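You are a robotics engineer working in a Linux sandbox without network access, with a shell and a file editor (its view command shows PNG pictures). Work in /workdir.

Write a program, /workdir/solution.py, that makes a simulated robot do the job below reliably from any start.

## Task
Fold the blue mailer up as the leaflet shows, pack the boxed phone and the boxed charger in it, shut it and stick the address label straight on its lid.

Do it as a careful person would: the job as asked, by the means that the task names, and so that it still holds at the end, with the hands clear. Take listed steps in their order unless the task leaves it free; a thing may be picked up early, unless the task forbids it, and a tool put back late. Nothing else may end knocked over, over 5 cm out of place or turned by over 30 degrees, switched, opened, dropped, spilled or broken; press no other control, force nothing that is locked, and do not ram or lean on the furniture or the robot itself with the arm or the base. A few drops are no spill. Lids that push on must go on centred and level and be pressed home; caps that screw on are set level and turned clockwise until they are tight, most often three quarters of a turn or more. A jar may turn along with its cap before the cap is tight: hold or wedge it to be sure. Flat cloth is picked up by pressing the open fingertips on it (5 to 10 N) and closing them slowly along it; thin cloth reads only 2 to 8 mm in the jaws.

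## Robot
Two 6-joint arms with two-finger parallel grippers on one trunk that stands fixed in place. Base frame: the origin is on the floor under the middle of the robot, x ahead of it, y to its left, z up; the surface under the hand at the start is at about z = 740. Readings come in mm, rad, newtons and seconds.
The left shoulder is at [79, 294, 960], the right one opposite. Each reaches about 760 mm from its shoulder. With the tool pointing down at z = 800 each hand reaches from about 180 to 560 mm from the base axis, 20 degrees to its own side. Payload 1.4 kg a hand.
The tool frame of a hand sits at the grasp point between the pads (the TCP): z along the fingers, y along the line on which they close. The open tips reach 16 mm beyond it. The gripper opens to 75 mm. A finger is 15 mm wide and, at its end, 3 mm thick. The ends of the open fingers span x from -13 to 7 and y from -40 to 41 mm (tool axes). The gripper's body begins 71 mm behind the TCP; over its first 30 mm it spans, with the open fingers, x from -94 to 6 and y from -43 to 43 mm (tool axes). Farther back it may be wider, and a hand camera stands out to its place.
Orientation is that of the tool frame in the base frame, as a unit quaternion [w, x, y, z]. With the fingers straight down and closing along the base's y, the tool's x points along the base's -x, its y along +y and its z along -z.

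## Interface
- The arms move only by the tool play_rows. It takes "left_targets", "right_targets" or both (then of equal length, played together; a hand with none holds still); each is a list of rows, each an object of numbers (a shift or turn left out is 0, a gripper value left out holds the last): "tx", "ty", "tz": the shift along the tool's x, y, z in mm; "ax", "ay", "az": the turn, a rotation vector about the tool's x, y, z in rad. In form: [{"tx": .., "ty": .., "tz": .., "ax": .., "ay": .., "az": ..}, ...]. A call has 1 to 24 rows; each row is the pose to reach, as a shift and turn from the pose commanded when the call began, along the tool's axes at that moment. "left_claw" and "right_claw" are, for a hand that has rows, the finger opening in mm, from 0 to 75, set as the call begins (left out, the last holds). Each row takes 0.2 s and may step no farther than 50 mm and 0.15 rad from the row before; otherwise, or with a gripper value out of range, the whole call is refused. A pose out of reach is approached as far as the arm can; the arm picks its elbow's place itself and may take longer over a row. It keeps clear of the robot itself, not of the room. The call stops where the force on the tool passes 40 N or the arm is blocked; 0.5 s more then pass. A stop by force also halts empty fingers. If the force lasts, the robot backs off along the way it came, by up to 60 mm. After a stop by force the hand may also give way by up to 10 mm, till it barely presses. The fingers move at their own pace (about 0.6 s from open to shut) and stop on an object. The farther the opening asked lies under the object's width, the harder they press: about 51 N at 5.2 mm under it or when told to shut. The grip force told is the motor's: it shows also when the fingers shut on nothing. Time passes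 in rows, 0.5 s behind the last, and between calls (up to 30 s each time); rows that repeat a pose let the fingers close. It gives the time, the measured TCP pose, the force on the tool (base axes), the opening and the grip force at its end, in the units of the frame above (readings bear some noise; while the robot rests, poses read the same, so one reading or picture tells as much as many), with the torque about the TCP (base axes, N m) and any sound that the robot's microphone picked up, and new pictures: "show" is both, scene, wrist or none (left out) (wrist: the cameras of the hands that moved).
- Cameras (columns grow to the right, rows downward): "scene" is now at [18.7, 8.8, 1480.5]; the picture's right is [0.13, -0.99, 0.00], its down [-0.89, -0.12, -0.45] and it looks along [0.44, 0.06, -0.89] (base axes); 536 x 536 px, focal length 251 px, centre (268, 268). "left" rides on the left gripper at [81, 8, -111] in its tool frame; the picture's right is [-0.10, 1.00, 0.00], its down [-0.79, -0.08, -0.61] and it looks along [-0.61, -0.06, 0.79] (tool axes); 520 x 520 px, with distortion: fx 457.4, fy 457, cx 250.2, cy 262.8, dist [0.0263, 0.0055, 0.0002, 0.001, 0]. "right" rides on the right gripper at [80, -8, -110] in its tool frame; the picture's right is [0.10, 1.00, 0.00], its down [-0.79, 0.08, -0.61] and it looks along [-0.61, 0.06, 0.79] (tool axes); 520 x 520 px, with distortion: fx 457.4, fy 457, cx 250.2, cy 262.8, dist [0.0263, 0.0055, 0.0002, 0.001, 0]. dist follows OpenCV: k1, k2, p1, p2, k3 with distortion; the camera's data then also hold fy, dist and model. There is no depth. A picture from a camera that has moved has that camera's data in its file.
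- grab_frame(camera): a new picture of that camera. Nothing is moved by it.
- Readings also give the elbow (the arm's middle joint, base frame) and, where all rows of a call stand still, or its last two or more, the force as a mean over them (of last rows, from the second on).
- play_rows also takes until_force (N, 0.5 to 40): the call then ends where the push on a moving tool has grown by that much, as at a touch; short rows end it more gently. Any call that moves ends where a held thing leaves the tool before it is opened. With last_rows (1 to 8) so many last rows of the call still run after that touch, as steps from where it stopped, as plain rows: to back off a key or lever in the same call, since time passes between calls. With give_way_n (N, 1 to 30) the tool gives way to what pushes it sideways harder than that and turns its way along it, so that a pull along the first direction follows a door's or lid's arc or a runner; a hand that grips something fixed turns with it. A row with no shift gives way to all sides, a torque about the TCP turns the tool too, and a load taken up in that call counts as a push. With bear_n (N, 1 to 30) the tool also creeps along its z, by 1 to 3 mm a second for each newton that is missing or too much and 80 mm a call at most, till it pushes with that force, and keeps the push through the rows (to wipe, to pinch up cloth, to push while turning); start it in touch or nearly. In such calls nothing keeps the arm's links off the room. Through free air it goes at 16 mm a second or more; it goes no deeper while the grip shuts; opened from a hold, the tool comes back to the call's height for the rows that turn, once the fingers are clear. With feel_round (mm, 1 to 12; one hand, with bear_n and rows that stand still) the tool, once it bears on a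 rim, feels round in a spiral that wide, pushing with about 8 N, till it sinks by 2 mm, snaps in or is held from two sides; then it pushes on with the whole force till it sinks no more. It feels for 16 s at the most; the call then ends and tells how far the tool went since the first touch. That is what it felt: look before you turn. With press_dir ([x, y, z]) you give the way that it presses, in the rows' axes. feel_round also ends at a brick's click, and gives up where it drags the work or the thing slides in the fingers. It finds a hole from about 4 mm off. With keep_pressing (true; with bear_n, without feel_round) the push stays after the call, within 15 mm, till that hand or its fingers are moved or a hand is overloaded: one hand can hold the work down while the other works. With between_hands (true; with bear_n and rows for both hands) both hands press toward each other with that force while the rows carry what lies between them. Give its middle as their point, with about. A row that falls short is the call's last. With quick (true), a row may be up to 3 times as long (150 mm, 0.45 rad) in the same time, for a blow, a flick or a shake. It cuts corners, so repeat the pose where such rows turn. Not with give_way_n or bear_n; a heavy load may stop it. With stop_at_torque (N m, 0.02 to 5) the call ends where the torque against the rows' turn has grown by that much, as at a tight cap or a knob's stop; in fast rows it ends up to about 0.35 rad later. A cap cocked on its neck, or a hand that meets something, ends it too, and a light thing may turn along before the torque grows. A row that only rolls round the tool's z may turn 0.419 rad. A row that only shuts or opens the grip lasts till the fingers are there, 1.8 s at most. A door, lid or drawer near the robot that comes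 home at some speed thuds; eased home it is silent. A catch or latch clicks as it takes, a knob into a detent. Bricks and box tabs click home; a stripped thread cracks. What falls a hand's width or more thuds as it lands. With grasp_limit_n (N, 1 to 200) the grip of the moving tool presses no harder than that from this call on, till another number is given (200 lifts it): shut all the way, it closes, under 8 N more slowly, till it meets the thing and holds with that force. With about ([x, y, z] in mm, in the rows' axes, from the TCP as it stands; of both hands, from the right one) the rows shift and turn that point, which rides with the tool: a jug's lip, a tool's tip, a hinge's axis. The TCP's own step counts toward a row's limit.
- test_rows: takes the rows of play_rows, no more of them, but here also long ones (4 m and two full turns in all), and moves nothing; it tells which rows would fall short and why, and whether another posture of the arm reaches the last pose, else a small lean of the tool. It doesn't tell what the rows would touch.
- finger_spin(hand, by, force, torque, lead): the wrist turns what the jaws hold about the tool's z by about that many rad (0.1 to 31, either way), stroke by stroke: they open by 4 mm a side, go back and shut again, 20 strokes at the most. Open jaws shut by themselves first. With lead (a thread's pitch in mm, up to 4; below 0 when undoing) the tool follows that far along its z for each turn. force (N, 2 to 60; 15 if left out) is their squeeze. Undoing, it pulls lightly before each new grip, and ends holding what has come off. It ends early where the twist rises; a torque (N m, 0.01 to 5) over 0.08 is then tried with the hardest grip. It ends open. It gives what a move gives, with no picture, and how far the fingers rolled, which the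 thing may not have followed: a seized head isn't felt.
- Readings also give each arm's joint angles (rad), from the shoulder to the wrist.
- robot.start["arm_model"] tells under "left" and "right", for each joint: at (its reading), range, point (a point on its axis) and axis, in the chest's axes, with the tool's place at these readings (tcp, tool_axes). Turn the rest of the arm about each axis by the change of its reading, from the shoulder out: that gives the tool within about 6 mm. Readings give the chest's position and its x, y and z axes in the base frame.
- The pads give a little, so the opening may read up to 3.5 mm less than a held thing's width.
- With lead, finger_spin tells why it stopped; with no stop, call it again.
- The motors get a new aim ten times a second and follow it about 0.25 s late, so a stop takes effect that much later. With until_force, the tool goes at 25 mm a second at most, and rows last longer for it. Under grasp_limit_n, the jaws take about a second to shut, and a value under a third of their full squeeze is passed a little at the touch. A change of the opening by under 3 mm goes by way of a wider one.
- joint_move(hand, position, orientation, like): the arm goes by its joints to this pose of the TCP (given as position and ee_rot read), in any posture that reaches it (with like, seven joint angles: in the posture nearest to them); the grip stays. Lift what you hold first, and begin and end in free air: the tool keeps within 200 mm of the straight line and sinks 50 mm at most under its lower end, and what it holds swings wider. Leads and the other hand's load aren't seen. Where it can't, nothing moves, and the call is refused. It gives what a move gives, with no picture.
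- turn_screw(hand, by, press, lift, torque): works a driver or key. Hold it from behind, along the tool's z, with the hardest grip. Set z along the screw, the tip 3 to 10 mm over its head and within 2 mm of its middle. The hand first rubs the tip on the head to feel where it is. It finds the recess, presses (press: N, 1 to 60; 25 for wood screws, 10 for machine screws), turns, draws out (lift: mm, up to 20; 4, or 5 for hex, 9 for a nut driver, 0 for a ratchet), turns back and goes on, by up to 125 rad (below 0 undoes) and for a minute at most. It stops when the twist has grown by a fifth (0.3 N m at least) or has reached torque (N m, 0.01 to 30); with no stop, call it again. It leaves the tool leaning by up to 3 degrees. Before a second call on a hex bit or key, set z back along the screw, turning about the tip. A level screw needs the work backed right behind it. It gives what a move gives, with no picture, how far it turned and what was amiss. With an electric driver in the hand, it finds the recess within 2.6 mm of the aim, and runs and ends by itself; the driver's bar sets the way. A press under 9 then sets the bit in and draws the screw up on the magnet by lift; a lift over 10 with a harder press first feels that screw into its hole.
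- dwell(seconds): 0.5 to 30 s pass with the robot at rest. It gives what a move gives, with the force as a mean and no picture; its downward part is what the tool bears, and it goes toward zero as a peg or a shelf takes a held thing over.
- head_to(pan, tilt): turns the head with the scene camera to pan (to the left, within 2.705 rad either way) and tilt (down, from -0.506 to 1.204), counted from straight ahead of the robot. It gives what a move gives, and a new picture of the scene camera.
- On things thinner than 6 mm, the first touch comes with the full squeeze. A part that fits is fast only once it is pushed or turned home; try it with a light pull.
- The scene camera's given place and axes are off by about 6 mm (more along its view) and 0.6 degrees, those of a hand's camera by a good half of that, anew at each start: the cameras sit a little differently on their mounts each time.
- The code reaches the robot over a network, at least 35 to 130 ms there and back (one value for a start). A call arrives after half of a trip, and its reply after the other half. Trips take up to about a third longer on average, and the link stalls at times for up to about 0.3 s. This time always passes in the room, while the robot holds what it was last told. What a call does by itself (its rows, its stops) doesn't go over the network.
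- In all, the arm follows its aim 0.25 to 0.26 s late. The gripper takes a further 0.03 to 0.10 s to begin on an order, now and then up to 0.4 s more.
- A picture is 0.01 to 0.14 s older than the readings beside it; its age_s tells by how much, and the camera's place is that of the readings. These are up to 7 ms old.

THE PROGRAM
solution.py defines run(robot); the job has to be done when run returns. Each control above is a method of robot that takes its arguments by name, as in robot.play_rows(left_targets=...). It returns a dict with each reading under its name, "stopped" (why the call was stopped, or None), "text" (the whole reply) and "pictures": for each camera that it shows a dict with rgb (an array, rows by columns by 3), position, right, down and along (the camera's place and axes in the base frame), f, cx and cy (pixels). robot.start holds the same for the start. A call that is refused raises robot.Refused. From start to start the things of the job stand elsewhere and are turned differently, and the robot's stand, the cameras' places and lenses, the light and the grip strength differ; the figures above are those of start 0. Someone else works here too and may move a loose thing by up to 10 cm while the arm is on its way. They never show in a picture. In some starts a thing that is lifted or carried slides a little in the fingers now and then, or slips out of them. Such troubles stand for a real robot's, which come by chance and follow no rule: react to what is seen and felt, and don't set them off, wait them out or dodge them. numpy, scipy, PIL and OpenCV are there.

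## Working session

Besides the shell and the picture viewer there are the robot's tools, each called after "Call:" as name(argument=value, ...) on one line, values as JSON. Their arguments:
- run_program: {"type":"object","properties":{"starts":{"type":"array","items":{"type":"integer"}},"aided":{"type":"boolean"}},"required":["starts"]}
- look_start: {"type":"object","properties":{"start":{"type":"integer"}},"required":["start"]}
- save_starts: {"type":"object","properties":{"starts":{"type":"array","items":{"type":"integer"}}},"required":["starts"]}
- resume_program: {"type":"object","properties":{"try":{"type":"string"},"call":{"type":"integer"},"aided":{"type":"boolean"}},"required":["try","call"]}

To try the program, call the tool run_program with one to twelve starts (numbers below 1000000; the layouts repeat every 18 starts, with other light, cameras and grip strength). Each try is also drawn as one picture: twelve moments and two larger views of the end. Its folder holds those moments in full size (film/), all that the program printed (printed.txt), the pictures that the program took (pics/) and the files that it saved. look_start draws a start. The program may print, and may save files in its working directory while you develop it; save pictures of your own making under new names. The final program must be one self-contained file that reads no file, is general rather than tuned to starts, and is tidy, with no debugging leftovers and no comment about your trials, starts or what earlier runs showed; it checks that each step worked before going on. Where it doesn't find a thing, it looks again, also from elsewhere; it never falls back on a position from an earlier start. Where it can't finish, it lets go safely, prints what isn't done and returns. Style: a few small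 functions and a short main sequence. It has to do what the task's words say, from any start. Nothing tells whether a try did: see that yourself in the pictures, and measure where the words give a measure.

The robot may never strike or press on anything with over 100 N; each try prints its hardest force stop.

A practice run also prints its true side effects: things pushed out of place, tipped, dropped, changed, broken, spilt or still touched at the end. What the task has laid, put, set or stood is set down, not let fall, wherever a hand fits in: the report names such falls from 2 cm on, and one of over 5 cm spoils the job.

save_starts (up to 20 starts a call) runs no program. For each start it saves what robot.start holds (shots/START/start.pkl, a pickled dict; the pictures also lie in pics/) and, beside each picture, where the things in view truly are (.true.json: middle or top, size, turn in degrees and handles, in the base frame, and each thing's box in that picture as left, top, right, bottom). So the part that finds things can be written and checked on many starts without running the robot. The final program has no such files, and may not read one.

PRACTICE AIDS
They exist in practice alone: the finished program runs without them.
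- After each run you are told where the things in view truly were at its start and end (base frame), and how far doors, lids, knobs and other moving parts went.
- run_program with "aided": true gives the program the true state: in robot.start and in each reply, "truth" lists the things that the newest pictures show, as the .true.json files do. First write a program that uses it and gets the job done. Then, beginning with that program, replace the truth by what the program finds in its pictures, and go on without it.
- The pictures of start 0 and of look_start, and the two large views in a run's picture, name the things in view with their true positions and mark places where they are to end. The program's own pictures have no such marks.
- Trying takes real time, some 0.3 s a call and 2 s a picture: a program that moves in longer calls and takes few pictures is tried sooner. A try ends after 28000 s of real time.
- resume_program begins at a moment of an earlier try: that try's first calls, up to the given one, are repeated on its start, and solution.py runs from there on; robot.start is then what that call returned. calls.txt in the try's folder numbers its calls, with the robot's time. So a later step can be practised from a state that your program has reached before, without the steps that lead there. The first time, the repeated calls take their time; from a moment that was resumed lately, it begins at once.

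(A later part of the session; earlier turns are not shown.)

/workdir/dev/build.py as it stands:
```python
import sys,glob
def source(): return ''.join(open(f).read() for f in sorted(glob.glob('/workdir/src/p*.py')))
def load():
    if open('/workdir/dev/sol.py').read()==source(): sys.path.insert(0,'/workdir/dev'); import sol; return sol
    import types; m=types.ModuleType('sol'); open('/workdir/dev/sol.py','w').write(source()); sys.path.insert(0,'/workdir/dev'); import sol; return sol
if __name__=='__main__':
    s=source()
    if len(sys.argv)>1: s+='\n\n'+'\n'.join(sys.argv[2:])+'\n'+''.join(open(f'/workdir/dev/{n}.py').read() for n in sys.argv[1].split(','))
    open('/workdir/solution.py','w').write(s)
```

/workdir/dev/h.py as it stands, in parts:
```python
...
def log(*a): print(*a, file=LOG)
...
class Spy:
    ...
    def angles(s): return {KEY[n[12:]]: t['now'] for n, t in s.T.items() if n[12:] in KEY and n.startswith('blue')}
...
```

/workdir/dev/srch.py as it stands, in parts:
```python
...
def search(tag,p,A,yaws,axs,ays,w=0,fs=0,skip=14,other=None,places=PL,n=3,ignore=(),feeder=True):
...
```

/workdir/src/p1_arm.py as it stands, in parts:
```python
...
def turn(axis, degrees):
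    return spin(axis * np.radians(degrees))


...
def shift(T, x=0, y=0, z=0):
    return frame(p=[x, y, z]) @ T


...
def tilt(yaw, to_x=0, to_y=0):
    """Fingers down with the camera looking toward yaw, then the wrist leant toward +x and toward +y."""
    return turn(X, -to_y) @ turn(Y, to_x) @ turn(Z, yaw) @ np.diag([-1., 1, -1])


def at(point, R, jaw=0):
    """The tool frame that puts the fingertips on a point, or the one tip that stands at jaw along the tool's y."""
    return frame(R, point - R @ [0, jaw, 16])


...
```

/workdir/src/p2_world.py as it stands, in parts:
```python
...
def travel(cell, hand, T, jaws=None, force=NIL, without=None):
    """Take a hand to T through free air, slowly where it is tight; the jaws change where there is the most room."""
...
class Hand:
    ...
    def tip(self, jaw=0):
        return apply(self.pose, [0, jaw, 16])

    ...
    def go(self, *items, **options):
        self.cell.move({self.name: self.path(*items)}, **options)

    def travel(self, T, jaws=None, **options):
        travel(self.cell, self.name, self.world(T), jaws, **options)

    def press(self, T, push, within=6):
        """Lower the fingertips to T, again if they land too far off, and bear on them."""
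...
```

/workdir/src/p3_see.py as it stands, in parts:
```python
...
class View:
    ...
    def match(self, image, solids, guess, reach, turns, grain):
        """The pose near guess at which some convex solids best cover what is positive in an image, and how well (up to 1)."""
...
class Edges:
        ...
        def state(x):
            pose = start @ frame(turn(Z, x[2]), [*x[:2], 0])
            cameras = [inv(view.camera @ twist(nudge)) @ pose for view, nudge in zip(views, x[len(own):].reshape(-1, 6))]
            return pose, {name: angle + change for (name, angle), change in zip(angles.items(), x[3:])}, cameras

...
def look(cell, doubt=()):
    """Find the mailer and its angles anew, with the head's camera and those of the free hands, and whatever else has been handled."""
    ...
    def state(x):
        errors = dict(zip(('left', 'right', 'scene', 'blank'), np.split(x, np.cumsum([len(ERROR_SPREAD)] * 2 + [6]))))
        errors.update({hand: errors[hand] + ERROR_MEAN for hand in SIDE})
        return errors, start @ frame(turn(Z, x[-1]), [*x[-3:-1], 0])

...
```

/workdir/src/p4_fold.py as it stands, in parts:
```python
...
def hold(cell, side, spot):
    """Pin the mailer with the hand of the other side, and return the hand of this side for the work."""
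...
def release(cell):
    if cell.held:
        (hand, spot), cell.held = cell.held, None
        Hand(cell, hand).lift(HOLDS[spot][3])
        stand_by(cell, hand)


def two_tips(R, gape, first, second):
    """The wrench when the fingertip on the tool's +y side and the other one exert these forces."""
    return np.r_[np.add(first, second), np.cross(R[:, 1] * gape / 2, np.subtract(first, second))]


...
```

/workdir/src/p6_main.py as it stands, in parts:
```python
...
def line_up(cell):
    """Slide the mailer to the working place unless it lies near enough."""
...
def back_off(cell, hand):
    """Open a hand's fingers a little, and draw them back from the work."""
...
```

```bash
cd /workdir; ls runs/089_start3 runs/085_start0 2>/dev/null | head -30; for r in 085 087 088 089; do f=$(ls runs/${r}_start*/solution.py 2>/dev/null | head -1); echo "== $f"; [ -n "$f" ] && sed -n '/^def start_side/,/^def raise_side/p' $f; done
```

```text
runs/089_start3:
cal.pkl
calls.txt
film
film.png
log.txt
looks.pkl
pics
printed.txt
servo.pkl
solution.py
states.pkl
== runs/085_start10/solution.py
def start_side(cell, side):
    """Lift the side's far edge off the table by the finger's friction, until its creases have given."""
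    def edge(angle, inward, up):
        return chain_end(angle, 1.5, -20, 0, 5, inward, up)

    for wall in ENDS:
        right_wall(cell, wall, side)
    hand, T = hold(cell, side, 'base'), at([-20, 235, 0], tilt(0, 0, 5))
    hand.travel(shift(T, z=30), 0)
    hand.go(shift(T, z=6), step=12, settle=1)
    hand.go((shift(T, z=-1), -1.5 * Z), (edge(0, 0, 0)[0], [0, -2, -2]), (edge(0, 0, 0)[0], [0, -6, -2]), step=3)
    hand.go(edge(3, 6, .8), edge(10, 6, 1.2), edge(20, 6, 1.2), step=5)
    hand.go(edge(32, 5, 1.2), edge(44, 5, 1.2), step=8)
    hand.go(edge(32, 2, .5), edge(22, 1, .3), edge(12, 0, 0), shift(edge(12, 0, 0)[0], y=16), step=12)


def astride_wall(y, z, to_y=0, jaw=0):
    return at([-16, y, z], tilt(0, -25, to_y), jaw)


def fold_side(cell, side):
    """Swing the outer wall upright, and roll the inner wall over it and down with the inner finger."""
    hand, path, (_, y, z) = hold(cell, side, 'base'), [], side_edge(cell, side)
    start = np.clip(np.degrees(np.arctan2(z, y - 93.2)) - 3, 7, 60)
    for angle in np.linspace(start, 92, 10):
        under, to_x, inward, up = lookup(angle, ((7, 13, -8, 4, .8), (45, 13, -25, 2.5, 1.2), (65, 15, -25, 1, 1.2), (92, 26, -25, 0, 1.2)))
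        path.append(chain_end(angle, under, -16, to_x, 10, inward, up))
    hand.travel(shift(path[0][0], 0, 14, 25), 0)
    hand.go(shift(path[0][0], y=10), step=12, settle=1)
    hand.go((path[0][0], path[0][1] * [1, 1, 0]), step=3)
    hand.go(*path[:5], step=10)
    hand.go(*path[5:], step=12)
    roll = [(astride_wall(y, z, to_y, -30), [0, push_y, push_z]) for y, z, to_y, push_y, push_z in (
        (70, 100, 15, -1.5, -.7), (58, 88, 15, -1.5, -1.5), (51, 70, 15, -1, -2.3), (50, 50, 10, 0, -2.3), (52, 32, 5, .5, -2))]
    hand.go(roll[0], jaws=60, step=8, hold=2)
    hand.go(*roll[1:3], step=8)
    hand.go(*roll[3:], step=8)
    hand.go(astride_wall(84, 30), jaws=24, step=4, hold=1)
    seat_wall(hand)


def seat_wall(hand):
    """Pinch the doubled wall and drag its inner half down until the tab clicks into the base."""
    cell, T = hand.cell, astride_wall(90, 30)
    cell.heard = ''
    hand.go(T, jaws=7.5, step=4, hold=3)
    for _ in range(3):
        if 'click' in cell.heard:
            break
        hand.go(T, jaws=14, hold=2)
        hand.go(T, jaws=0, grip=18, hold=6)
        drag = -min(1.2 * hand.arm.grip + 2, 25) * Z
        hand.go((T, drag), (shift(T, z=-6), drag), step=3, hold=2)
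        hand.go(hand.pose)
    hand.go(hand.pose, jaws=22, hold=1)
    hand.go(shift(T, -20, 0, 48), step=25)
    if 'click' in cell.heard:
        cell.seated.add(hand.flip[1, 1])
        hand.go(at([-8, 90, 80], tilt(0, -22, 0)), jaws=0, step=15)
        hand.press(at([-8, 90, 68], tilt(0, -22, 0)), -22 * Z)
        hand.lift()


# ---------------------------------------------------------------- the lid

def fold_wing(cell, side):
    """Sweep the wing round with the rear finger, then squeeze it flat against the lid."""
    def sweep(angle):
        x, along, push = lookup(angle, ((-30, 62, 38, 0), (0, 54, 38, 1.2), (20, 45, 38, 2.2), (60, 45, 37, 2.2),
                                        (100, 49, 36, 2.2), (140, 50, 34, 1.8)))
        swung = turn(Z, angle)
        return at([x, 82.5, 108] + swung @ [5, along, 0], R, -31), -push * swung[:, 0]

    hand, R = hold(cell, side, 'goods'), tilt(-90, 0, 50)
    hand.travel(shift(sweep(-28)[0], 0, 60, 25), 62)
    hand.go(sweep(-28)[0], step=15, settle=1)
    for angles in ((0, 15, 30), (45, 60), (80, 100), (120, 140)):
        hand.go(*map(sweep, angles), step=7)
    squeeze(hand, at([51, 58, 108], R), -14, 30)
    hand.go(hand.goal @ frame(p=-75 * Z), step=15)


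def fold_tuck(cell):
    """Pinch the flap at the top of the upright lid and roll it forward."""
    def pinch(tuck, back, lid, push):
        T = folded({'back': back, 'lid': lid, 'tuck': tuck})['tuck'] @ at([249, -35, 1.5], R)
        return T, [push, 0, 0, 0, -150 * (push > 0), 0]

    hold(cell, -1, 'wall')
    hand, fingers = Hand(cell, 'right'), np.array([-1, 1, 0]) / np.sqrt(2)
    R, start = np.c_[np.cross(Z, fingers), Z, fingers], np.clip(cell.angles['tuck'], 0, 45)
    T = pinch(start, 87, 0, 0)[0]
    hand.travel(shift(T, 0, -60, 35), 50)
    hand.go(T, step=15, settle=1)
    hand.go(T, jaws=0, grip=45, hold=4)
    hand.go(pinch(max(start, 20), 85, -2, .7), pinch(50, 83, -6, 1.5), step=8)
    hand.go(pinch(75, 83, -9, 2), pinch(98, 83, -12, 2), step=8)
    hand.go(pinch(75, 86, -3, 0), pinch(55, 90, 0, 0), step=10)
    hand.go(hand.goal, jaws=40, hold=2)
    hand.go(hand.goal @ frame(p=-50 * Z), step=15)


def shut_lid(cell):
    """Swing the lid down from behind, curl its flap in with the front finger, and steer the flap into the box."""
    def panels(lid, tuck=0):
        return folded({'back': 91, 'lid': lid - 1, 'tuck': tuck})

    def on_lid(lid, lean, gape, to_y=-27):
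        return at(apply(panels(lid)['lid'], [198, 38, -1.5]), tilt(90, -lean, to_y), -gape / 2)

    def on_both(lid, tuck, along):
        span = apply(panels(lid)['lid'], [198, 38, -1.5]) - apply(panels(lid, tuck)['tuck'], [215 + along, 38, -.5])
        return on_lid(lid, np.degrees(np.arctan2(span[2], span[0])), np.linalg.norm(span)), np.linalg.norm(span)

    def shove(lid, force):
        return force * panels(lid)['lid'][:3, 2]

    hold(cell, -1, 'wall')
    hand, start = Hand(cell, 'right'), np.clip(cell.angles['lid'] + cell.angles['back'] - 90, 0, 50)
    hand.travel(on_lid(start - 24, 10, 0, -30), 0)
    hand.go(hand.goal, settle=1)
    hand.go(*[(on_lid(lid, lean, 0), shove(lid, force)) for lid, lean, force in ((0, 8, 1), (15, 5, 2.5), (30, 0, 2.8), (40, -8, 2.5))
              if lid >= min(start, 40)], step=10)
    push = hand.follow(on_lid(40, -10, 28), shove(40, 1.5), tries=1, jaws=28)
    push = hand.follow(on_lid(40, -10, 54), push, jaws=54)
    for tuck, along in ((58, 42), (70, 41), (82, 40), (94, 39), (106, 38), (116, 36)):
        T, gape = on_both(42, tuck, along)
        push = hand.follow(T, push + .8 * panels(42, tuck)['tuck'][:3, 2], jaws=gape)
    for lid in (50, 58, 66):
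        push = hand.follow(on_both(lid, 116, 36)[0], push)
    hand.go((on_lid(68, 30, 48), shove(68, 2.5) + 2 * X), jaws=48, step=8)
    hand.go((on_lid(70, 5, 60), shove(70, 3)), jaws=60, step=8)
    hand.go((on_lid(80, 0, 60), shove(80, 4)), (on_lid(90, -3, 60, -35), shove(90, 6)), step=6)
    hand.go((hand.goal, shove(90, 12)), step=4, hold=2)
    hand.lift(40)


# ---------------------------------------------------------------- the goods

def footprint(good):
    """Balls that fill a boxed good, in its own frame."""
    length, width, height = good.size
    return np.array([[x, y, height / 2, 16] for x in np.linspace(13 - length / 2, length / 2 - 13, 5) for y in (13 - width / 2, width / 2 - 13)])


def grasps(good):
    return [at([0, 0, 4 + abs(lean) / 10], turn(Z, yaw) @ tilt(0, lean)) for lean in (0, 10, -10, 20, -20) for yaw in (0, 180)]


def packed_pose(box, good, T):
    """Where the good is to lie in the box when it is held by grasp T: the charger goes on top of the phone."""
    return box @ frame(turn(Z, -90 * np.sign(T[0, 0])), [-3, 0, 3 + GOODS['phone'][2] * (good.name == 'charger')])


def best_grasp(cell, good, pose):
    """The ease and the tool frame of the best grasp of a good that lies at pose."""
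    def ease(T):
        return min(space.ease([shift(pose @ T, z=z) for z in (20, 90)]), 10,
                   space.ease([shift(packed_pose(cell.place, good, T) @ T, z=z) for z in (20, 70)], fixed=True))

    space = Space(cell, 'right', 75, without=good)
    space.other = space.other + 1000 * np.r_[Y, 0]
    return max(((ease(T) - k / 4, T) for k, T in enumerate(grasps(good))), key=lambda option: option[0])


def free_spot(cell, good):
    """The nearest pose at which a good is out of the way of the work and easy to pick up; None if it lies so already."""
    def clear(blocks, pose):
        return clearance(blocks, np.c_[apply(pose, balls[:, :3]), balls[:, 3]]).min()

    balls, about = footprint(good), stack(cell.blocks(without=good)[3:])
    work = stack([block(blend(cell.mailer.pose, cell.place, t) @ T, *bounds, 45)
                  for t in (0, .5, 1) for T, bounds in zip(folded(cell.angles).values(), BOUNDS)])
    here = min(clear(about, good.pose), 0) - 2
    steps = sorted(((x, y) for x in range(-300, 301, 30) for y in range(-300, 61, 30)), key=lambda step: np.hypot(*step))
    for x, y in steps:
        pose, spare = shift(good.pose, x, y), 10 * bool(x or y)
        if (clear(work, pose) > spare and pose[0, 3] > cell.front + 50 + spare and clear(about, pose) > 2 * spare - 5
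                and all(clear(about, blend(good.pose, pose, t)) > here for t in np.arange(.1, 1, .1))
                and best_grasp(cell, good, pose)[0] > spare / 2):
            return pose if spare else None
    return None


def slide_good(cell, good, target):
    """Drag a good over the table to the pose target, with a fingertip on its top."""
    space, options = Space(cell, 'right', 0, without=good), []
    for lean, yaw in product((0, -15, 15, -30), range(0, 360, 45)):
        T = at([0, 0, good.size[2] + abs(lean) / 10], turn(Z, yaw) @ tilt(0, lean))
        options.append((min(space.ease([shift(pose @ T, z=z) for pose in (good.pose, target) for z in (25, 60)]), 12) - abs(lean) / 10, T))
    hand, T, way = Hand(cell, 'right', thing=good), max(options, key=lambda option: option[0])[1], inv(good.pose) @ target
    hand.travel(shift(T, z=30), 28)
    hand.press(T, -7 * Z)
    push = 3 * way[:3, 3] / np.linalg.norm(way[:3, 3]) - 7 * Z
    hand.go((blend(T, way @ T, .1), push), (way @ T, push), step=10)
    hand.lift()
    good.pose = target


def make_room(cell):
    """Slide the goods to where they are out of the way, the outermost first."""
    for good in sorted(cell.goods, key=lambda good: good.pose[1, 3]):
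        spot = None if inside(cell, good) else free_spot(cell, good)
        if spot is not None:
            slide_good(cell, good, spot)
            for hand in SIDE:
                stand_by(cell, hand)


def inside(cell, good):
    x, y, _ = apply(inv(cell.mailer.pose), good.pose[:3, 3])
    return abs(x) < 40 and abs(y) < 60 and cell.angles['front'] > 60


def pack(cell, good):
    """Pick a good up by its sides and set it down in the box."""
    release(cell)
    make_room(cell)
    hand = Hand(cell, 'right', thing=good)
    for _ in range(3):
        T = best_grasp(cell, good, good.pose)[1]
        hand.travel(aim_camera('right', 10 * Z, T[:3, :3], 240), 75)
        if find_closely(cell, good, 'right') < 15:
            break
    hand.travel(shift(T, z=30), 75)
    hand.go(T, step=10, settle=1)
    hand.go(T, jaws=0, grip=28, hold=5)
    if abs(hand.arm.width - good.size[1]) > 5:
        raise Trouble(f'the {good.name} is not in the fingers')
    weight, balls = good.size[0] / 60 * Z, footprint(good)
    hand.go((shift(T, z=25), weight), step=12)
    hand.arm.load = np.c_[apply(inv(T), balls[:, :3]), balls[:, 3]]
    good.pose = packed_pose(cell.mailer.pose, good, T)
    hand.travel(shift(T, z=815 - good.pose[2, 3]), force=weight, without=good)
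    hand.go((shift(T, z=10), weight), step=15, settle=1)
    hand.go((shift(T, z=-1), -2 * Z), step=3)
    hand.arm.load = balls[:0]
    hand.go(T, jaws=good.size[1] + 9, hold=3)
    hand.go(shift(T, z=820 - good.pose[2, 3]), step=25)


# ---------------------------------------------------------------- the label

LABEL_SPOT, FREE = -21, 64      # how far left of the lid's middle the label goes; how much of it hangs from the fingers


def at_label(x, z, gape, yaw, lean):
    """The tool frame, in the label's frame, with the lower fingertip x beyond the label's near edge and z above it."""
    return at([x - LABEL[0] / 2, 0, z], tilt(yaw, -lean), np.sign(yaw) * gape / 2)


def over_lid(x, z, yaw, lean, gape=0):
    """The tool frame, in the mailer's frame, with the far fingertip x beyond the lid's middle and z above the lid."""
    return at([x, LABEL_SPOT, LID_TOP + z], tilt(yaw, -lean), -np.sign(yaw) * gape / 2)


def label_plan(cell):
    """The hand's yaw and lean for the label, and the nearest pose of the box at which the hand can lay it so."""
    space, options = Space(cell, 'left', 26, without=cell.label), []
    space.other = space.other - 1000 * np.r_[Y, 0]
    for yaw, lean in ((yaw, lean) for lean in (45, 38, 30) for yaw in (-90, 90)):
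        pick = space.ease([cell.label.pose @ at_label(x, z, 26, yaw, lean) for x, z in ((-25, 40), (-12, -12), (45, 75))])
        for y, turned in ((y, turned) for y in range(0, 181, 30) for turned in (0, -10, -20, -30)):
            pose = shift(cell.mailer.pose, y=y) @ frame(turn(Z, turned))
            lay = min(100 * margin('left', pose @ over_lid(*spot, yaw, angle)) - 4
                      for *spot, angle in ((-4, 80, lean), (-24, 5, lean), (-24, 5, -6), (0, 0, 0)))
            room = (np.linalg.norm((pose - cell.feeder)[:2, 3]) - 250) / 3
            cost = (45 - lean) / 4 + y / 60 + abs(turned) / 8 + 2 * bool(y or turned)
            options.append((min(pick, lay, room, 10) - cost, yaw, lean, pose))
    return max(options, key=lambda option: option[0])[1:]


def take_label(cell, yaw, lean):
    """Pinch the label by its overhang and peel it off the feeder."""
    def edge(x, z, gape=0):
        return at_label(x, z, gape, yaw, lean)

    hand = Hand(cell, 'left', thing=cell.label)
    for _ in range(3):
        hand.travel(aim_camera('left', -10 * X, tilt(yaw, -lean / 2), 210), 75)
        if find_closely(cell, cell.label, 'left') < 15:
            break
    hand.travel(edge(-25, 40, 26), 26)
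    hand.go(edge(-12, -4, 26), step=15, settle=1)
    hand.go(edge(-5, -12, 26), edge(7, -12, 26), step=5, settle=1)
    hand.go(edge(7, -7, 26), edge(10.5, 3, 26), step=4, settle=1)
    for gape in (14, 6, 0):
        hand.go(edge(10.5, 3, gape), jaws=gape, hold=3 * (gape == 0))
    hand.go(edge(14, 15), edge(24, 35), edge(34, 55), edge(45, 75), edge(40, 100), step=6)


def lay_label(cell, yaw, lean):
    """Touch the label's far end to the lid, lay the rest down behind it, and draw the fingers off it."""
    hand, slope = Hand(cell, 'left'), np.radians(92 - lean)
    x, z, end = LABEL[0] / 2 - FREE * np.cos(slope), FREE * np.sin(slope), LABEL[0] / 2 - FREE
    hand.arm.load = np.array([[side, 0, 16 + along, 14] for side in (-18, 18) for along in (10, 32, 54)], float)
    approach(hand, over_lid(x, z + 35, yaw, lean), None)
    hand.arm.load = hand.arm.load[:0]
    hand.go(over_lid(x, z + 8, yaw, lean), step=10, settle=1)
    hand.go(over_lid(x, z, yaw, lean), over_lid(end + 12.2, z - 10, yaw, lean), step=3)
    hand.go(over_lid(end + 7, 25, yaw, lean), over_lid(end + 4.5, 14, yaw, lean), step=3)
< truncated lines 315-1529 >
...-11 * Z), jaws=72, hold=3)
        hand.lift(25)


# ---------------------------------------------------------------- the job

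def fold_away(cell, bearing):
    """Turn both arms, folded up, to a bearing: at -1.2 they are out of the head camera's sight."""
    for hand, arm in cell.arms.items():
        for first in [arm.q[0] / 2] * bool(arm.q[1] > -.2) + [bearing]:
            cell.swing(hand, fk(hand, [first, *FOLDED]))


def survey(cell):
    """Find the blank, the room round it, the goods and the label, and choose the place to work at."""
    fold_away(cell, -1.2)
    view = View(cell, 'scene')
    fold_away(cell, 0)
    pose = match_mailer(view, {}, on_table(400, 60), 300, range(-60, 61, 4))[0]
    cell.mailer.pose, score = match_mailer(view, {}, pose, 20, range(-4, 5))
    if score < .5:
        raise Trouble('the mailer is not to be found')
    find_room(cell, view)
    find_loose(cell, view)
    cell.place = working_place(cell)
    return view


def find_loose(cell, view):
    for good in cell.goods:
        good.pose, score = find_thing(view, good, on_table(cell.front + 220, cell.corner[1] - 330), 280, 90)
    cell.label.pose, score = find_thing(view, cell.label, shift(on_table(cell.front + 170, cell.corner[1] + 370), z=FEEDER_TOP), 160, 50)
    cell.feeder = cell.label.pose


def working_place(cell):
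    """Where the blank lies square to the robot, within reach of both hands, and clear of the feeder and the leaflet."""
    x = max(cell.front + 95, min(cell.leaflet - (282 if cell.angles['back'] < 25 else 230), 377))
    feeder = apply(cell.feeder, [[-21, -60, 0], [103, -60, 0]])[:, 1].min()
    return on_table(x, min(np.clip(cell.mailer.pose[1, 3], 25, 40), feeder - (150 if 1 in cell.seated else 290)))


def learn_arms(cell, scene):
    """Show both hands' cameras the flat blank from many sides, to learn how far the arms' readings are off."""
    views = [scene]
    for hand in SIDE:
        for T in calibration_poses(cell, hand):
            travel(cell, hand, T, 75)
            views.append(View(cell, hand))
        park(cell, hand)
    calibrate(cell, views)
    scene.camera = scene.placed(cell.scene_error)
    find_room(cell, scene)
    find_loose(cell, scene)


def line_up(cell):
    """Slide the mailer to the working place unless it lies near enough."""
    cell.place = working_place(cell)
    for _ in range(3):
        if (np.abs([*(cell.mailer.pose - cell.place)[:2, 3], heading(cell.mailer.pose)]) < [15, 22, 6.5]).all():
            return
        release(cell)
        make_room(cell)
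        slide_mailer(cell, cell.place)
        look(cell)


def let_go(cell):
    """Open the fingers and take both hands off the work."""
    for hand, arm in cell.arms.items():
        arm.load = arm.load[:0]
        if cell.held and hand == cell.held[0]:
            Hand(cell, hand).go((Hand(cell, hand).pose, -15 * Z))
        elif arm.sure and arm.goal[2, 3] < TABLE + 215:
            cell.move({hand: [(shift(arm.pose, z=3), np.zeros(6))]}, jaws=min(arm.width + 8, 75), hold=1)
    for hand in SIDE:
        if not cell.held or hand != cell.held[0]:
            stand_by(cell, hand)
    release(cell)


def step(cell, what, action, expected, done, tries=4):
    """Repeat an action until it is seen to have worked; expected holds the angles that it should leave."""
    for _ in range(tries):
        if done():
            return
        try:
            line_up(cell)
            action()
            cell.angles.update(expected)
        except Trouble:
            let_go(cell)
        look(cell, expected)
    if not done():
        raise Trouble(what)


def job(cell):
    """The steps of the job: what each is, its action, the angles that it should leave, and how to tell that it is done."""
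    def stands(name, least):
        return lambda: cell.angles[name] >= least

    yield 'start the front wall', lambda: pry_front(cell), {'front': 20}, stands('front', 16)
    yield 'raise the back wall', lambda: raise_back(cell), {'back': 39, 'front': 10}, stands('back', 25)
    yield 'fold the back wall', lambda: fold_back(cell), {'back': 80}, stands('back', 74)
    yield 'lift the front wall', lambda: pry_front(cell), {'front': 22, 'back': 78}, stands('front', 18)
    yield 'fold the front wall', lambda: fold_front(cell), {'front': 78, 'back': 70}, stands('front', 70)
    for wall, s in (('front', 1), ('front', -1), ('back', -1), ('back', 1)):
        ear = wall + ' ear', s
        yield f'fold the {HAND[s]} {wall} ear', lambda: fold_ear(cell, wall, s), {wall: 80, ear: 85}, stands(ear, 72)
    for s in (1, -1):
        outer, top, inner = ((name, s) for name in ('outer', 'top', 'inner'))
        yield f'fold the {HAND[s]} wall', lambda: fold_side(cell, s), {outer: 90, top: 88, inner: 91}, lambda: s in cell.seated
    for good in cell.goods:
        yield f'pack the {good.name}', lambda: pack(cell, good), {}, lambda: inside(cell, good)
    for s in (1, -1):
        yield f'fold the {HAND[s]} wing', lambda: fold_wing(cell, s), {('wing', s): 95}, stands(('wing', s), 82)
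    yield 'fold the tuck flap', lambda: fold_tuck(cell), {'tuck': 48}, stands('tuck', 38)
    yield 'shut the lid', lambda: shut_lid(cell), {'lid': 91, 'tuck': 88}, stands('lid', 84)
    yield 'stick the label on', lambda: stick_label(cell), {}, lambda: cell.labelled


def prepare(cell):
    learn_arms(cell, survey(cell))
    look(cell)


def run(robot):
    cell = Cell(robot)
    try:
        prepare(cell)
        for task in job(cell):
            step(cell, *task)
    except (Trouble, robot.Refused) as trouble:
        print('Not done:', trouble)
        let_go(cell)


TRUTH=1
RESUME={7:('083_start7',290),10:('083_start10',303),11:('083_start11',322),2:('083_start2',327)}
# ---- dev harness (options set above: UNTIL, RESUME, TRUTH, ...)
import sys, os, pickle, time, traceback, copy
np.set_printoptions(precision=1, suppress=True, linewidth=250)
OPT = lambda k, d=None: globals().get(k, d)
LOG = open('log.txt', 'w', buffering=1)
def log(*a): print(*a, file=LOG)
AB = {'front wall':'F','back wall':'B','lid':'Lid','tuck flap':'Tk','left front ear':'lfe','right front ear':'rfe','left back ear':'lbe','right back ear':'rbe','left outer wall':'lo','left wall top':'lt','left inner wall':'li','right outer wall':'ro','right wall top':'rt','right inner wall':'ri','left lid wing':'lw','right lid wing':'rw'}
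KEY = {'front wall':'front','back wall':'back','lid':'lid','tuck flap':'tuck',**{f'{h} {a}':(b,s) for h,s in SIDE.items() for a,b in (('front ear','front ear'),('back ear','back ear'),('outer wall','outer'),('wall top','top'),('inner wall','inner'),('lid wing','wing'))}}
SHORT = {KEY[k]: v for k, v in AB.items()}
def show(A): return ' '.join(f'{SHORT[k]}={v:.0f}' for k, v in A.items() if abs(v) > 1.5)
class Spy:
    def __init__(s, robot):
        s.r, s.n, s.start, s.Refused, s.T, s.fresh, s.cell, s.clock = robot, 0, robot.start, robot.Refused, {}, {}, None, 0
        s.note(robot.start)
    def note(s, r):
        s.fresh = {t['name']: t for t in r.get('truth', [])}; s.T.update(s.fresh); s.clock = r.get('clock', s.clock)
    def __getattr__(s, name):
        def f(**kw):
            try: r = getattr(s.r, name)(**kw)
            except s.Refused as e: s.n += 1; log('   REFUSED', s.n, name, e); raise
            s.n += 1; s.note(r); s.last = r
            extra = [l for l in r['text'].split('\n') if not l.startswith(('left_', 'right_', 'chest', 'head', 'clock', 'taken', 'stops so')) and 'joints allow' not in l]
            if extra: log('   !', s.n, extra)
            return r
        return f
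    def angles(s): return {KEY[n[12:]]: t['now'] for n, t in s.T.items() if n[12:] in KEY and n.startswith('blue')}
    def pose(s):
        m = s.T.get('blue mailer')
        if not m: return None
        P, Q = [(0, 0)], [m['centre'][:2]]
        for n, p in (('front wall', (-51.6, 0)), ('back wall', (51.6, 0)), ('left outer wall', (0, 93.2)), ('right outer wall', (0, -93.2))):
            if 'blue mailer ' + n in s.fresh: P.append(p); Q.append(s.fresh['blue mailer ' + n]['pivot'][:2])
        P, Q = np.array(P, float), np.array(Q, float); a = m['yaw'] + 90; H = (P - P.mean(0)).T @ (Q - Q.mean(0))
        if len(P) > 3: a = np.degrees(np.arctan2(H[0, 1] - H[1, 0], H[0, 0] + H[1, 1]))
        return on_table(*(Q.mean(0) - turn(Z, a)[:2, :2] @ P.mean(0)), a)
    def state(s):
        M = s.pose()
        return '' if M is None else f"M[{M[0,3]:.0f} {M[1,3]:.0f} {heading(M):.1f}]" + (f" t{s.T['blue mailer']['tilt']:.0f}" if s.T['blue mailer']['tilt'] > .5 else '') + ' ' + show(s.angles())
def caller():
    names = [f.name + ':' + str(f.lineno) for f in traceback.extract_stack() if f.name not in ('move', 'play', 'go', 'logged', '_move', 'caller', '<lambda>', 'traced') and f.filename == __file__]
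    return '/'.join(n.split(':')[0] for n in names[-2:-1]) + '/' + names[-1]
_move = Rig.move
def logged(cell, paths, **kw):
    try: _move(cell, paths, **kw)
    finally:
      for hand in paths:
        a = cell.arms[hand]; dump('servo.pkl', (cell.robot.n, hand, caller(), a.goal_q, a.q, ik(hand, a.aim), a.way, a.wrench, kw, cell.robot.last[hand + '_contact_force']))
        M = inv(cell.mailer.pose); p, g = apply(M @ a.pose, 16 * Z), apply(M @ a.goal, 16 * Z)
        log(f'{cell.robot.n:3d} {caller():28s} {hand[0]} {p} e{p-g} w{a.width:.0f} g{a.grip:.0f} r{np.linalg.norm(cell.robot.last[hand+"_contact_force"]):.0f} |', cell.robot.state())
        if OPT('FILM') and any(k in caller() for k in FILM): cell.robot.grab_frame(camera='scene'); cell.robot.grab_frame(camera=hand)
Rig.move = logged
def dump(name, data):
    with open(name, 'ab') as f: pickle.dump(data, f)
def bare(view):
    v = copy.copy(view); v.__dict__ = {k: x for k, x in view.__dict__.items() if k in ('name', 'picture', 'given', 'mount', 'q', 'way', 'camera', 'tint')}
    return v.__dict__
def pose_err(P, M): return f'[{P[0,3]-M[0,3]:.1f} {P[1,3]-M[1,3]:.1f} {heading(P)-heading(M):.1f}]'
_track = track
def track(cell, views, doubt=()):
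    t = time.process_time(); rob = cell.robot; pose, A = _track(cell, views, doubt); TA, TM = rob.angles(), rob.pose()
    dump('looks.pkl', dict(n=rob.n, views=[bare(v) for v in views], pose=cell.mailer.pose, angles=dict(cell.angles), doubt=list(doubt), TA=TA, TM=TM, T=rob.T, held=cell.held, arms={h: a.shape for h, a in cell.arms.items()}))
    if TM is None: log(f'{rob.n:3d}   TRACK', pose[:2, 3], f'{heading(pose):.1f}', show(A)); return pose, A
    log(f'{rob.n:3d}   TRACK {[v.name[0] for v in views]} err', pose_err(pose, TM), ' '.join(f'{SHORT[k]}:{A[k]:.0f}/{v:.0f}' for k, v in TA.items() if abs(A[k] - v) > 3 or k in doubt), f'({time.process_time()-t:.1f}s)')
    if OPT('TRUTH'):
        A = {**A, **TA}
        if gap(pose, TM) @ [1, 100] > 9 or TRUTH > 1: pose = TM
    return pose, A
_calibrate = calibrate
def calibrate(cell, views):
    t = time.process_time(); dump('cal.pkl', dict(views=[bare(v) for v in views], pose=cell.mailer.pose, TM=cell.robot.pose(), start=cell.robot.start))
    r = _calibrate(cell, views); TM = cell.robot.pose()
    log('    CAL', r, TM is not None and pose_err(cell.mailer.pose, TM), f'({time.process_time()-t:.1f}s)'); return r
def keep(cell, k, what):
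    rob = cell.robot; cell.robot = None
    dump('states.pkl', dict(k=k, what=what, n=rob.n, cell=pickle.dumps(cell.__dict__ | dict(arms={h: a.__dict__ for h, a in cell.arms.items()}, mailer=cell.mailer.__dict__, label=cell.label.__dict__, goods=[g.__dict__ for g in cell.goods])), T=rob.T, start=rob.start if k == 0 or OPT('RESUME') else None))
    cell.robot = rob
def records(path):
    with open(path, 'rb') as f:
        while f.peek(1): yield pickle.load(f)
def restore(rob):
    global RESUME
    if isinstance(RESUME, dict): RESUME = RESUME[int(os.getcwd().split('start')[-1].split('_')[0])]
    all_ = list(records(f'/workdir/runs/{RESUME[0]}/states.pkl')); st = [s for s in all_ if s['n'] == RESUME[1]][-1]
    rob.start, rob.n, rob.T = all_[0]['start'], st['n'], st['T']; cell = Cell(rob); d = pickle.loads(st['cell'])
    for h, a in d.pop('arms').items(): cell.arms[h].__dict__.update(a)
    for t, x in zip([cell.mailer, cell.label, *cell.goods], [d.pop('mailer'), d.pop('label'), *d.pop('goods')]): t.__dict__.update(x)
    cell.__dict__.update(d, robot=rob); return cell, st['k']
class Enough(Exception): pass
_let_go = let_go
def let_go(cell):
    log('   TROUBLE', repr(sys.exc_info()[1])); _let_go(cell)
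def run(robot):
    rob = Spy(robot); t0 = time.time(); what = 'prepare'
    cell, first = restore(rob) if OPT('RESUME') else (Cell(rob), -1)
    try:
        if first < 0: prepare(cell)
        if OPT('experiment'): keep(cell, max(first, 0), 'exp'); log('=== exp', rob.n); experiment(cell); raise Enough
        for k, (what, *task) in enumerate(job(cell)):
            if k < first: continue
            keep(cell, k, what); log(f'=== {k} {what} (call {rob.n}, clock {rob.clock:.0f}, real {time.time()-t0:.0f}, cpu {time.process_time():.0f})', rob.state())
            if k == OPT('UNTIL'): raise Enough
            step(cell, what, *task, **({'tries': TRIES} if OPT('TRIES') else {}))
        what = 'END'
    except Enough: pass
    except Exception as e:
        log(traceback.format_exc()); what += ' FAILED ' + repr(e)
    keep(cell, 99, 'stop'); log('=== stop', what, rob.state()); print(what, rob.n, rob.state())
def experiment(cell):
    cell.mailer.pose = cell.robot.pose()
    h = Hand(cell, 'right', 1); h.lift(85); cell.held = None
    def P(x, y, z): return at([x, y, z], tilt(0, -30, 0))
    for x, z, grip in ((10, 24, 12), (8, 20, 8), (12, 24, 18), (10, 22, 12)):
        h.travel(P(x - 25, -94, 80), 36)
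        h.go(P(x, -94, z), step=12, settle=1)
        h.go(P(x, -90, z), jaws=0, grip=grip, hold=7)
        for f in (7, 13, 20): h.go((P(x, -90, max(7, z - f)), -f * Z), step=3, hold=1)
        h.go(h.pose)
        h.go(h.pose, jaws=30, hold=2)
        h.go(P(x - 25, -94, 80), step=15)
== runs/089_start0/solution.py
def start_side(hand):
    """Lift the side's far edge off the table by the friction of one pad, until its creases have given."""
    def edge(angle, inward=0, up=0):
        return at(round_crease([-27, 93.2, 0], Y, angle, 130), tilt(0, 0, 11), 15), round_crease(NIL, Y, angle, -inward, -up)

    T = edge(0)[0]
    for push in (8, 9, 7, 10):
        hand.travel(shift(T, 0, 12, 25), 30)
        hand.go(shift(T, 0, 12, 6), step=12, settle=1)
        hand.go((shift(T, 0, 12, -1), -4 * Z), (T, [0, -3, -4]), (T, [0, -push, -4]), (T, [0, -push, -1]), step=4)
        hand.go(edge(3, push, .8), edge(10, push - 1, 1.2), edge(20, 6, 1.2), step=5)
        if (hand.pose - hand.goal)[1, 3] > -13:
            hand.go(edge(32, 5, 1.2), edge(44, 5, 1.2), step=8)
            hand.go(edge(32, 2, .5), edge(22, 1, .3), edge(12), shift(edge(12)[0], y=16), step=12)
            return
        hand.go(edge(20), step=15)
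    raise Trouble('the side does not come off the table')


def raise_side(hand):
```

```bash
cd /workdir; for d in runs/08[5-9]_start* runs/090_start*; do python3 - $d <<'PY'
import sys,re
d=sys.argv[1]; L=[l for l in open(d+'/log.txt') if '/start_side' in l]
if not L: sys.exit()
lines=sorted({int(re.search(r'start_side:(\d+)',l)[1]) for l in L}); out=[]
for l in L:
    n=int(re.search(r'start_side:(\d+)',l)[1]); p=re.findall(r'-?\d+\.?\d*',l.split('start_side:')[1].split('|')[0])
    hand=l.split('start_side:')[1].split()[1]
    if n==lines[1]: out.append(f'{hand}(y{float(p[2]):.0f} z{float(p[3]):.1f} e{float(p[5]):.0f},{float(p[6]):.1f} r{p[9]})')
    if n==lines[2]:
        A=dict(re.findall(r'(\w+)=(-?\d+)',l)); out[-1]+=f"->{float(p[5]):.0f}[{A.get(hand+'o',0)},{A.get(hand+'t',0)},{A.get(hand+'i',0)}]"
print(d[5:],' '.join(out[:5]))
PY
done
```

```text
086_start10 l(y204 z5.9 e-4,2.3 r8)->-24[0,0,0]
087_start10 l(y206 z4.1 e-2,1.2 r8)->-23[0,0,0] l(y206 z4.0 e-3,1.1 r9)->-5[7,14,14]
089_start1 l(y208 z3.9 e-0,1.0 r8)->-21[0,0,0] l(y208 z4.0 e-1,1.2 r11)->-3[7,15,14]
089_start14 l(y206 z4.9 e-2,2.0 r11)->-5[7,14,14] r(y-207 z4.3 e2,1.5 r8)->24[0,0,0] r(y-207 z3.9 e2,1.0 r10)->23[0,0,0] r(y-208 z3.6 e1,0.7 r8)->23[0,0,0] r(y-207 z3.7 e2,0.9 r10)->4[7,15,14]
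089_start3 l(y207 z5.4 e-2,2.5 r13)->-24[0,0,0] l(y207 z5.6 e-2,2.7 r13)->-25[0,0,0] l(y207 z5.4 e-2,2.5 r10)->-24[0,0,0] l(y206 z5.5 e-3,2.7 r12)->-5[7,15,14] r(y-205 z4.1 e3,1.3 r8)->25[0,0,0]
089_start5 l(y207 z3.5 e-1,0.7 r7)->-22[0,0,0] l(y206 z3.6 e-2,0.8 r11)->-23[0,0,0] l(y206 z3.3 e-2,0.4 r7)->-20[0,0,0] l(y205 z3.9 e-3,1.1 r9)->-5[6,16,15] r(y-204 z4.9 e4,2.1 r11)->26[0,0,0]
089_start8 l(y209 z3.1 e0,0.2 r8)->-25[0,0,0] l(y208 z3.6 e-0,0.8 r10)->-23[0,0,0] l(y208 z3.3 e-0,0.4 r9)->-24[0,0,0] l(y208 z3.4 e-1,0.5 r10)->-3[4,18,15] r(y-205 z4.1 e4,1.2 r10)->22[0,0,0]
090_start0 l(y207 z5.8 e-1,1.9 r10)->-20[0,0,0] l(y207 z5.7 e-2,1.8 r12)->-20[0,0,0] l(y207 z5.8 e-2,1.9 r11)->-20[0,0,0] l(y207 z5.6 e-2,1.7 r12)->-20[0,0,0] l(y208 z6.0 e-1,2.1 r11)->-20[0,0,0]
090_start10 l(y205 z6.3 e-3,2.4 r10)->-4[8,13,12]
090_start11 l(y206 z6.4 e-2,2.5 r11)->-3[6,14,14] r(y-205 z6.2 e3,2.3 r9)->14[0,0,0] r(y-203 z6.0 e5,2.1 r12)->15[0,0,0] r(y-203 z6.2 e6,2.3 r11)->15[0,0,0] r(y-201 z6.5 e8,2.6 r11)->15[0,0,0]
090_start12 l(y208 z4.8 e-1,0.9 r9)->-4[5,18,15] l(y206 z5.3 e-2,1.4 r11)->-13[11,21,11]
090_start13 l(y207 z4.7 e-2,0.8 r11)->-20[0,0,0] l(y207 z4.6 e-2,0.7 r12)->-21[0,0,0] l(y207 z4.5 e-2,0.6 r10)->-4[8,14,14]
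090_start17 l(y206 z6.0 e-2,2.1 r14)->-4[0,19,16] r(y-204 z5.2 e4,1.3 r12)->18[0,0,0] r(y-204 z4.9 e5,1.0 r13)->18[0,0,0] r(y-205 z5.0 e4,1.1 r11)->5[8,13,12]
090_start2 l(y207 z5.4 e-2,1.5 r14)->-22[0,0,0] l(y207 z5.2 e-2,1.3 r13)->-23[0,0,0] l(y207 z5.1 e-2,1.2 r13)->-21[0,0,0] l(y206 z5.5 e-3,1.6 r13)->-5[0,18,17] r(y-205 z6.1 e4,2.2 r12)->4[8,13,12]
090_start4 l(y205 z5.8 e-4,1.9 r12)->-5[7,15,14] r(y-205 z4.1 e4,0.2 r12)->6[8,14,13]
090_start7 l(y207 z6.0 e-2,2.1 r10)->-20[0,0,0] l(y207 z6.1 e-2,2.2 r10)->-21[0,0,0] l(y207 z6.2 e-2,2.3 r12)->-20[0,0,0] l(y206 z6.2 e-2,2.3 r12)->-20[0,0,0] l(y206 z6.2 e-3,2.3 r12)->-20[0,0,0]
```

```bash
cd /workdir; for d in runs/089_start{1,3,5,8,14} runs/090_start{2,4,7,10,11,12,13,17}; do python3 - $d <<'PY'
import sys,re
d=sys.argv[1]; out=[]; n=0
for l in open(d+'/log.txt'):
    m=re.match(r' *\d+ (\S+) +([lr]) ',l)
    if not m: 
        if 'click' in l and out: out[-1]+=' CLICK'
        continue
    f=m[1].split('/')[-1].split(':')[0]; h=m[2]; A=dict(re.findall(r'(\w+)=(-?\d+)',l)); s=f"{A.get(h+'o',0)},{A.get(h+'t',0)},{A.get(h+'i',0)}"
    if f=='raise_side':
        n+=1
        if n%4==1: out.append(f"{d[5:]} {h} F{A.get('F')} B{A.get('B')} e{A.get(h+'fe')},{A.get(h+'be')} |"); k=0
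        if n%4 in (1,3,0): out[-1]+=' '+s
        if n%4==0: out[-1]+=' | roll'
    elif f=='fold_side' and out and k<4: out[-1]+=' '+s; k+=1
for o in out: print(o)
PY
done
```

```text
089_start1 l F82 B84 e82,82 | 6,7,0 29,23,12 87,17,6 | roll 90,32,13 90,72,20 90,76,60 89,73,88
089_start3 l F82 B83 e84,82 | 6,9,0 28,26,12 86,19,6 | roll 91,30,12 90,75,19 90,77,60 90,76,84 CLICK
089_start3 r F89 B85 e84,82 | 8,8,0 31,23,12 31,16,6 | roll 90,29,12 90,78,12 90,96,37 90,95,65 CLICK
089_start5 l F84 B83 e83,83 | 6,8,0 28,25,12 86,18,6 | roll 90,33,13 90,82,14 90,87,50 89,87,75 CLICK
089_start5 r F83 B83 e84,83 | 0,2,-2 0,4,0 0,4,0 | roll 0,4,0 0,4,0 0,4,0 0,4,0
089_start5 r F91 B83 e84,83 | 8,9,0 29,25,12 86,20,6 | roll 90,30,12 90,75,12 90,90,43 89,85,74
089_start8 l F85 B84 e82,87 | 3,13,0 26,33,11 86,25,6 | roll 90,34,11 90,83,12 90,91,43 90,90,71 CLICK
089_start8 r F84 B84 e85,81 | 0,0,0 0,0,0 0,0,0 | roll 0,0,0 0,0,0 0,0,0 0,0,0
089_start8 r F91 B84 e85,81 | 4,11,0 23,31,12 71,49,8 | roll 89,45,7 90,90,11 90,92,52 89,90,74 CLICK
089_start14 l F84 B83 e84,82 | 8,10,0 28,26,12 86,20,7 | roll 90,30,12 90,81,14 90,87,50 90,87,75 CLICK
089_start14 r F83 B83 e83,84 | 7,8,0 29,24,12 29,17,6 | roll 90,31,13 90,82,12 90,88,48 90,88,73 CLICK
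090_start2 l F82 B85 e85,84 | 0,8,2 20,33,17 82,26,11 | roll 90,35,15 90,81,16 90,87,50 90,88,75 CLICK
090_start2 r F83 B83 e82,83 | 0,7,0 20,33,14 77,35,10 | roll 90,34,9 90,77,14 90,88,45 90,88,73 CLICK
090_start4 l F82 B84 e84,84 | 0,6,0 19,34,14 78,33,10 | roll 90,34,10 90,77,14 90,84,52 90,85,76 CLICK
090_start4 r F83 B83 e82,86 | 0,10,-2 19,35,13 19,37,8 | roll 90,35,7 90,78,12 90,87,47 90,87,73 CLICK
090_start7 l F82 B83 e84,81 | 0,5,-2 14,39,14 74,40,8 | roll 90,38,7 90,75,18 90,76,61 90,76,86
090_start10 l F83 B83 e85,80 | 0,8,0 20,32,14 78,32,9 | roll 90,34,9 90,72,17 90,75,65 89,75,86
090_start11 l F83 B84 e83,84 | 0,9,0 21,33,14 81,29,9 | roll 90,34,11 90,78,14 90,84,53 90,83,81 CLICK
090_start11 r F83 B83 e83,82 | 7,14,0 24,29,7 24,68,13 | roll 68,67,10 65,93,12 88,42,71 92,8,107
090_start12 l F83 B81 e82,81 | 0,6,0 0,9,3 0,9,3 | roll 0,9,3 0,9,3 0,9,3 0,9,3
090_start12 l F83 B82 e82,78 | 13,6,0 37,17,8 86,17,8 | roll 91,27,14 91,59,36 88,73,63 89,72,90
090_start13 l F82 B83 e88,82 | 0,8,0 16,40,14 77,37,9 | roll 90,37,9 90,76,13 90,81,53 90,81,80
090_start17 l F84 B84 e83,85 | 0,9,4 19,35,20 82,27,14 | roll 90,34,18 90,75,20 90,86,51 90,86,76 CLICK
090_start17 r F83 B83 e82,82 | 0,6,-2 16,36,14 16,68,12 | roll 69,66,10 56,109,-3 11,103,0 12,128,-15
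```

```bash
cd /workdir; cat > dev/x_lift.py <<'EOF'
def experiment(cell):
    line_up(cell)
    rob = cell.robot
    def height(side):
        A = rob.angles(); a = np.radians(np.cumsum([A.get((n, side), 0) for n in ('outer', 'top', 'inner')]))
        return float(np.sin(a) @ [63.1, 6.7, 60.3])
    V = {'A base': dict(jaws=30, lean=11, push=10), 'B flat70': dict(jaws=70, lean=4, push=10), 'C shut12': dict(jaws=0, lean=12, push=10),
         'D shut30': dict(jaws=0, lean=30, push=10), 'E fast': dict(jaws=30, lean=11, push=10, fast=True), 'G side': dict(jaws=20, lean=0, push=10, yaw=90),
         'H heavy': dict(jaws=30, lean=11, push=10, down=10), 'J tab': dict(jaws=30, lean=11, push=10, x=0), 'K pad30': dict(jaws=30, lean=30, push=10), 'F pry': None}
    for side in (1, -1):
        release(cell); look(cell)
        hand = hold(cell, side, 'base')
        for name, v in V.items():
            out = []
            try:
                if v is None:
                    def lever(point, lean, gape, pin=0, lift=0):
                        R = tilt(0, 0, lean)
                        return at(point, R, -gape / 2), two_tips(R, 63, lift * turn(X, -lean) @ Z * 0 + lift * Z, -(pin + lift) * Z)
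                    T, push = lever(np.array([-27, 223.3 - 70.5, 3]), 3.5, 75, 14, -4)
                    hand.travel(shift(T, z=25), 75); hand.press(T, push)
                    hand.go(lever(np.array([-27, 223.3 - 64, 3]), 3.5, 64, 14, -4), jaws=58, grip=25, hold=9); out.append(f'w{hand.arm.width:.0f} g{hand.arm.grip:.0f}')
                    P = np.r_[hand.tip(-hand.arm.width / 2)[:2], 3]
                    for lean, lift in ((-1, 1), (-7, 2.5)):
                        hand.go(lever(P, lean, hand.arm.width, 12, lift), step=4); out.append(f'{height(side):.1f}')
                    hand.go(lever(P, 3.5, hand.arm.width, 8, -1), step=4)
                    hand.go(hand.pose, jaws=75, hold=1); hand.lift()
                else:
                    R = tilt(v.get('yaw', 0), 0, v['lean']); push, down = v['push'], v.get('down', 4)
                    def edge(z):
                        if v.get('yaw'): return at([v.get('x', -27), 223.3 + 7, z], R)
                        return at([v.get('x', -27), 223.3 + 3 * (v['jaws'] == 0) + 2.5 * (v.get('x') == 0), z + 3 * np.sin(np.radians(v['lean'])) * (v['jaws'] == 0)], R, v['jaws'] / 2)
                    T = edge(0)
                    hand.travel(shift(T, 0, 12, 22), v['jaws'])
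                    hand.go(shift(T, 0, 12, 6), step=12, settle=1)
                    hand.go((shift(T, 0, 12, -1), -down * Z), (T, [0, -3, -down]), (T, [0, -push, -down]), (T, [0, -push, -1]), step=4)
                    e = (hand.pose - hand.goal)[:3, 3]; out.append(f'e{e[1]:.0f},{e[2]:.1f} h{height(side):.1f}')
                    for z in (14,) if v.get('fast') else (3, 7, 14):
                        hand.go((edge(z), [0, -push, .8]), step=15 if v.get('fast') else 4)
                        e = (hand.pose - T)[:3, 3]; out.append(f'[{e[1]:.0f} {e[2]:.0f} h{height(side):.0f}]')
                        if e[1] < -14: break
                    if e[1] > -14: hand.go((edge(1), [0, -4, 0]), shift(edge(1), y=12), step=6)
                    hand.go(shift(edge(22), y=12), step=12)
            except Trouble as e: out.append(repr(e)[:60]); back_off(cell, hand.name)
            log('RES', side, name, *out, rob.state())
EOF
python3 dev/build.py h,x_lift "TRUTH=2"
```

```text
(no output)
```

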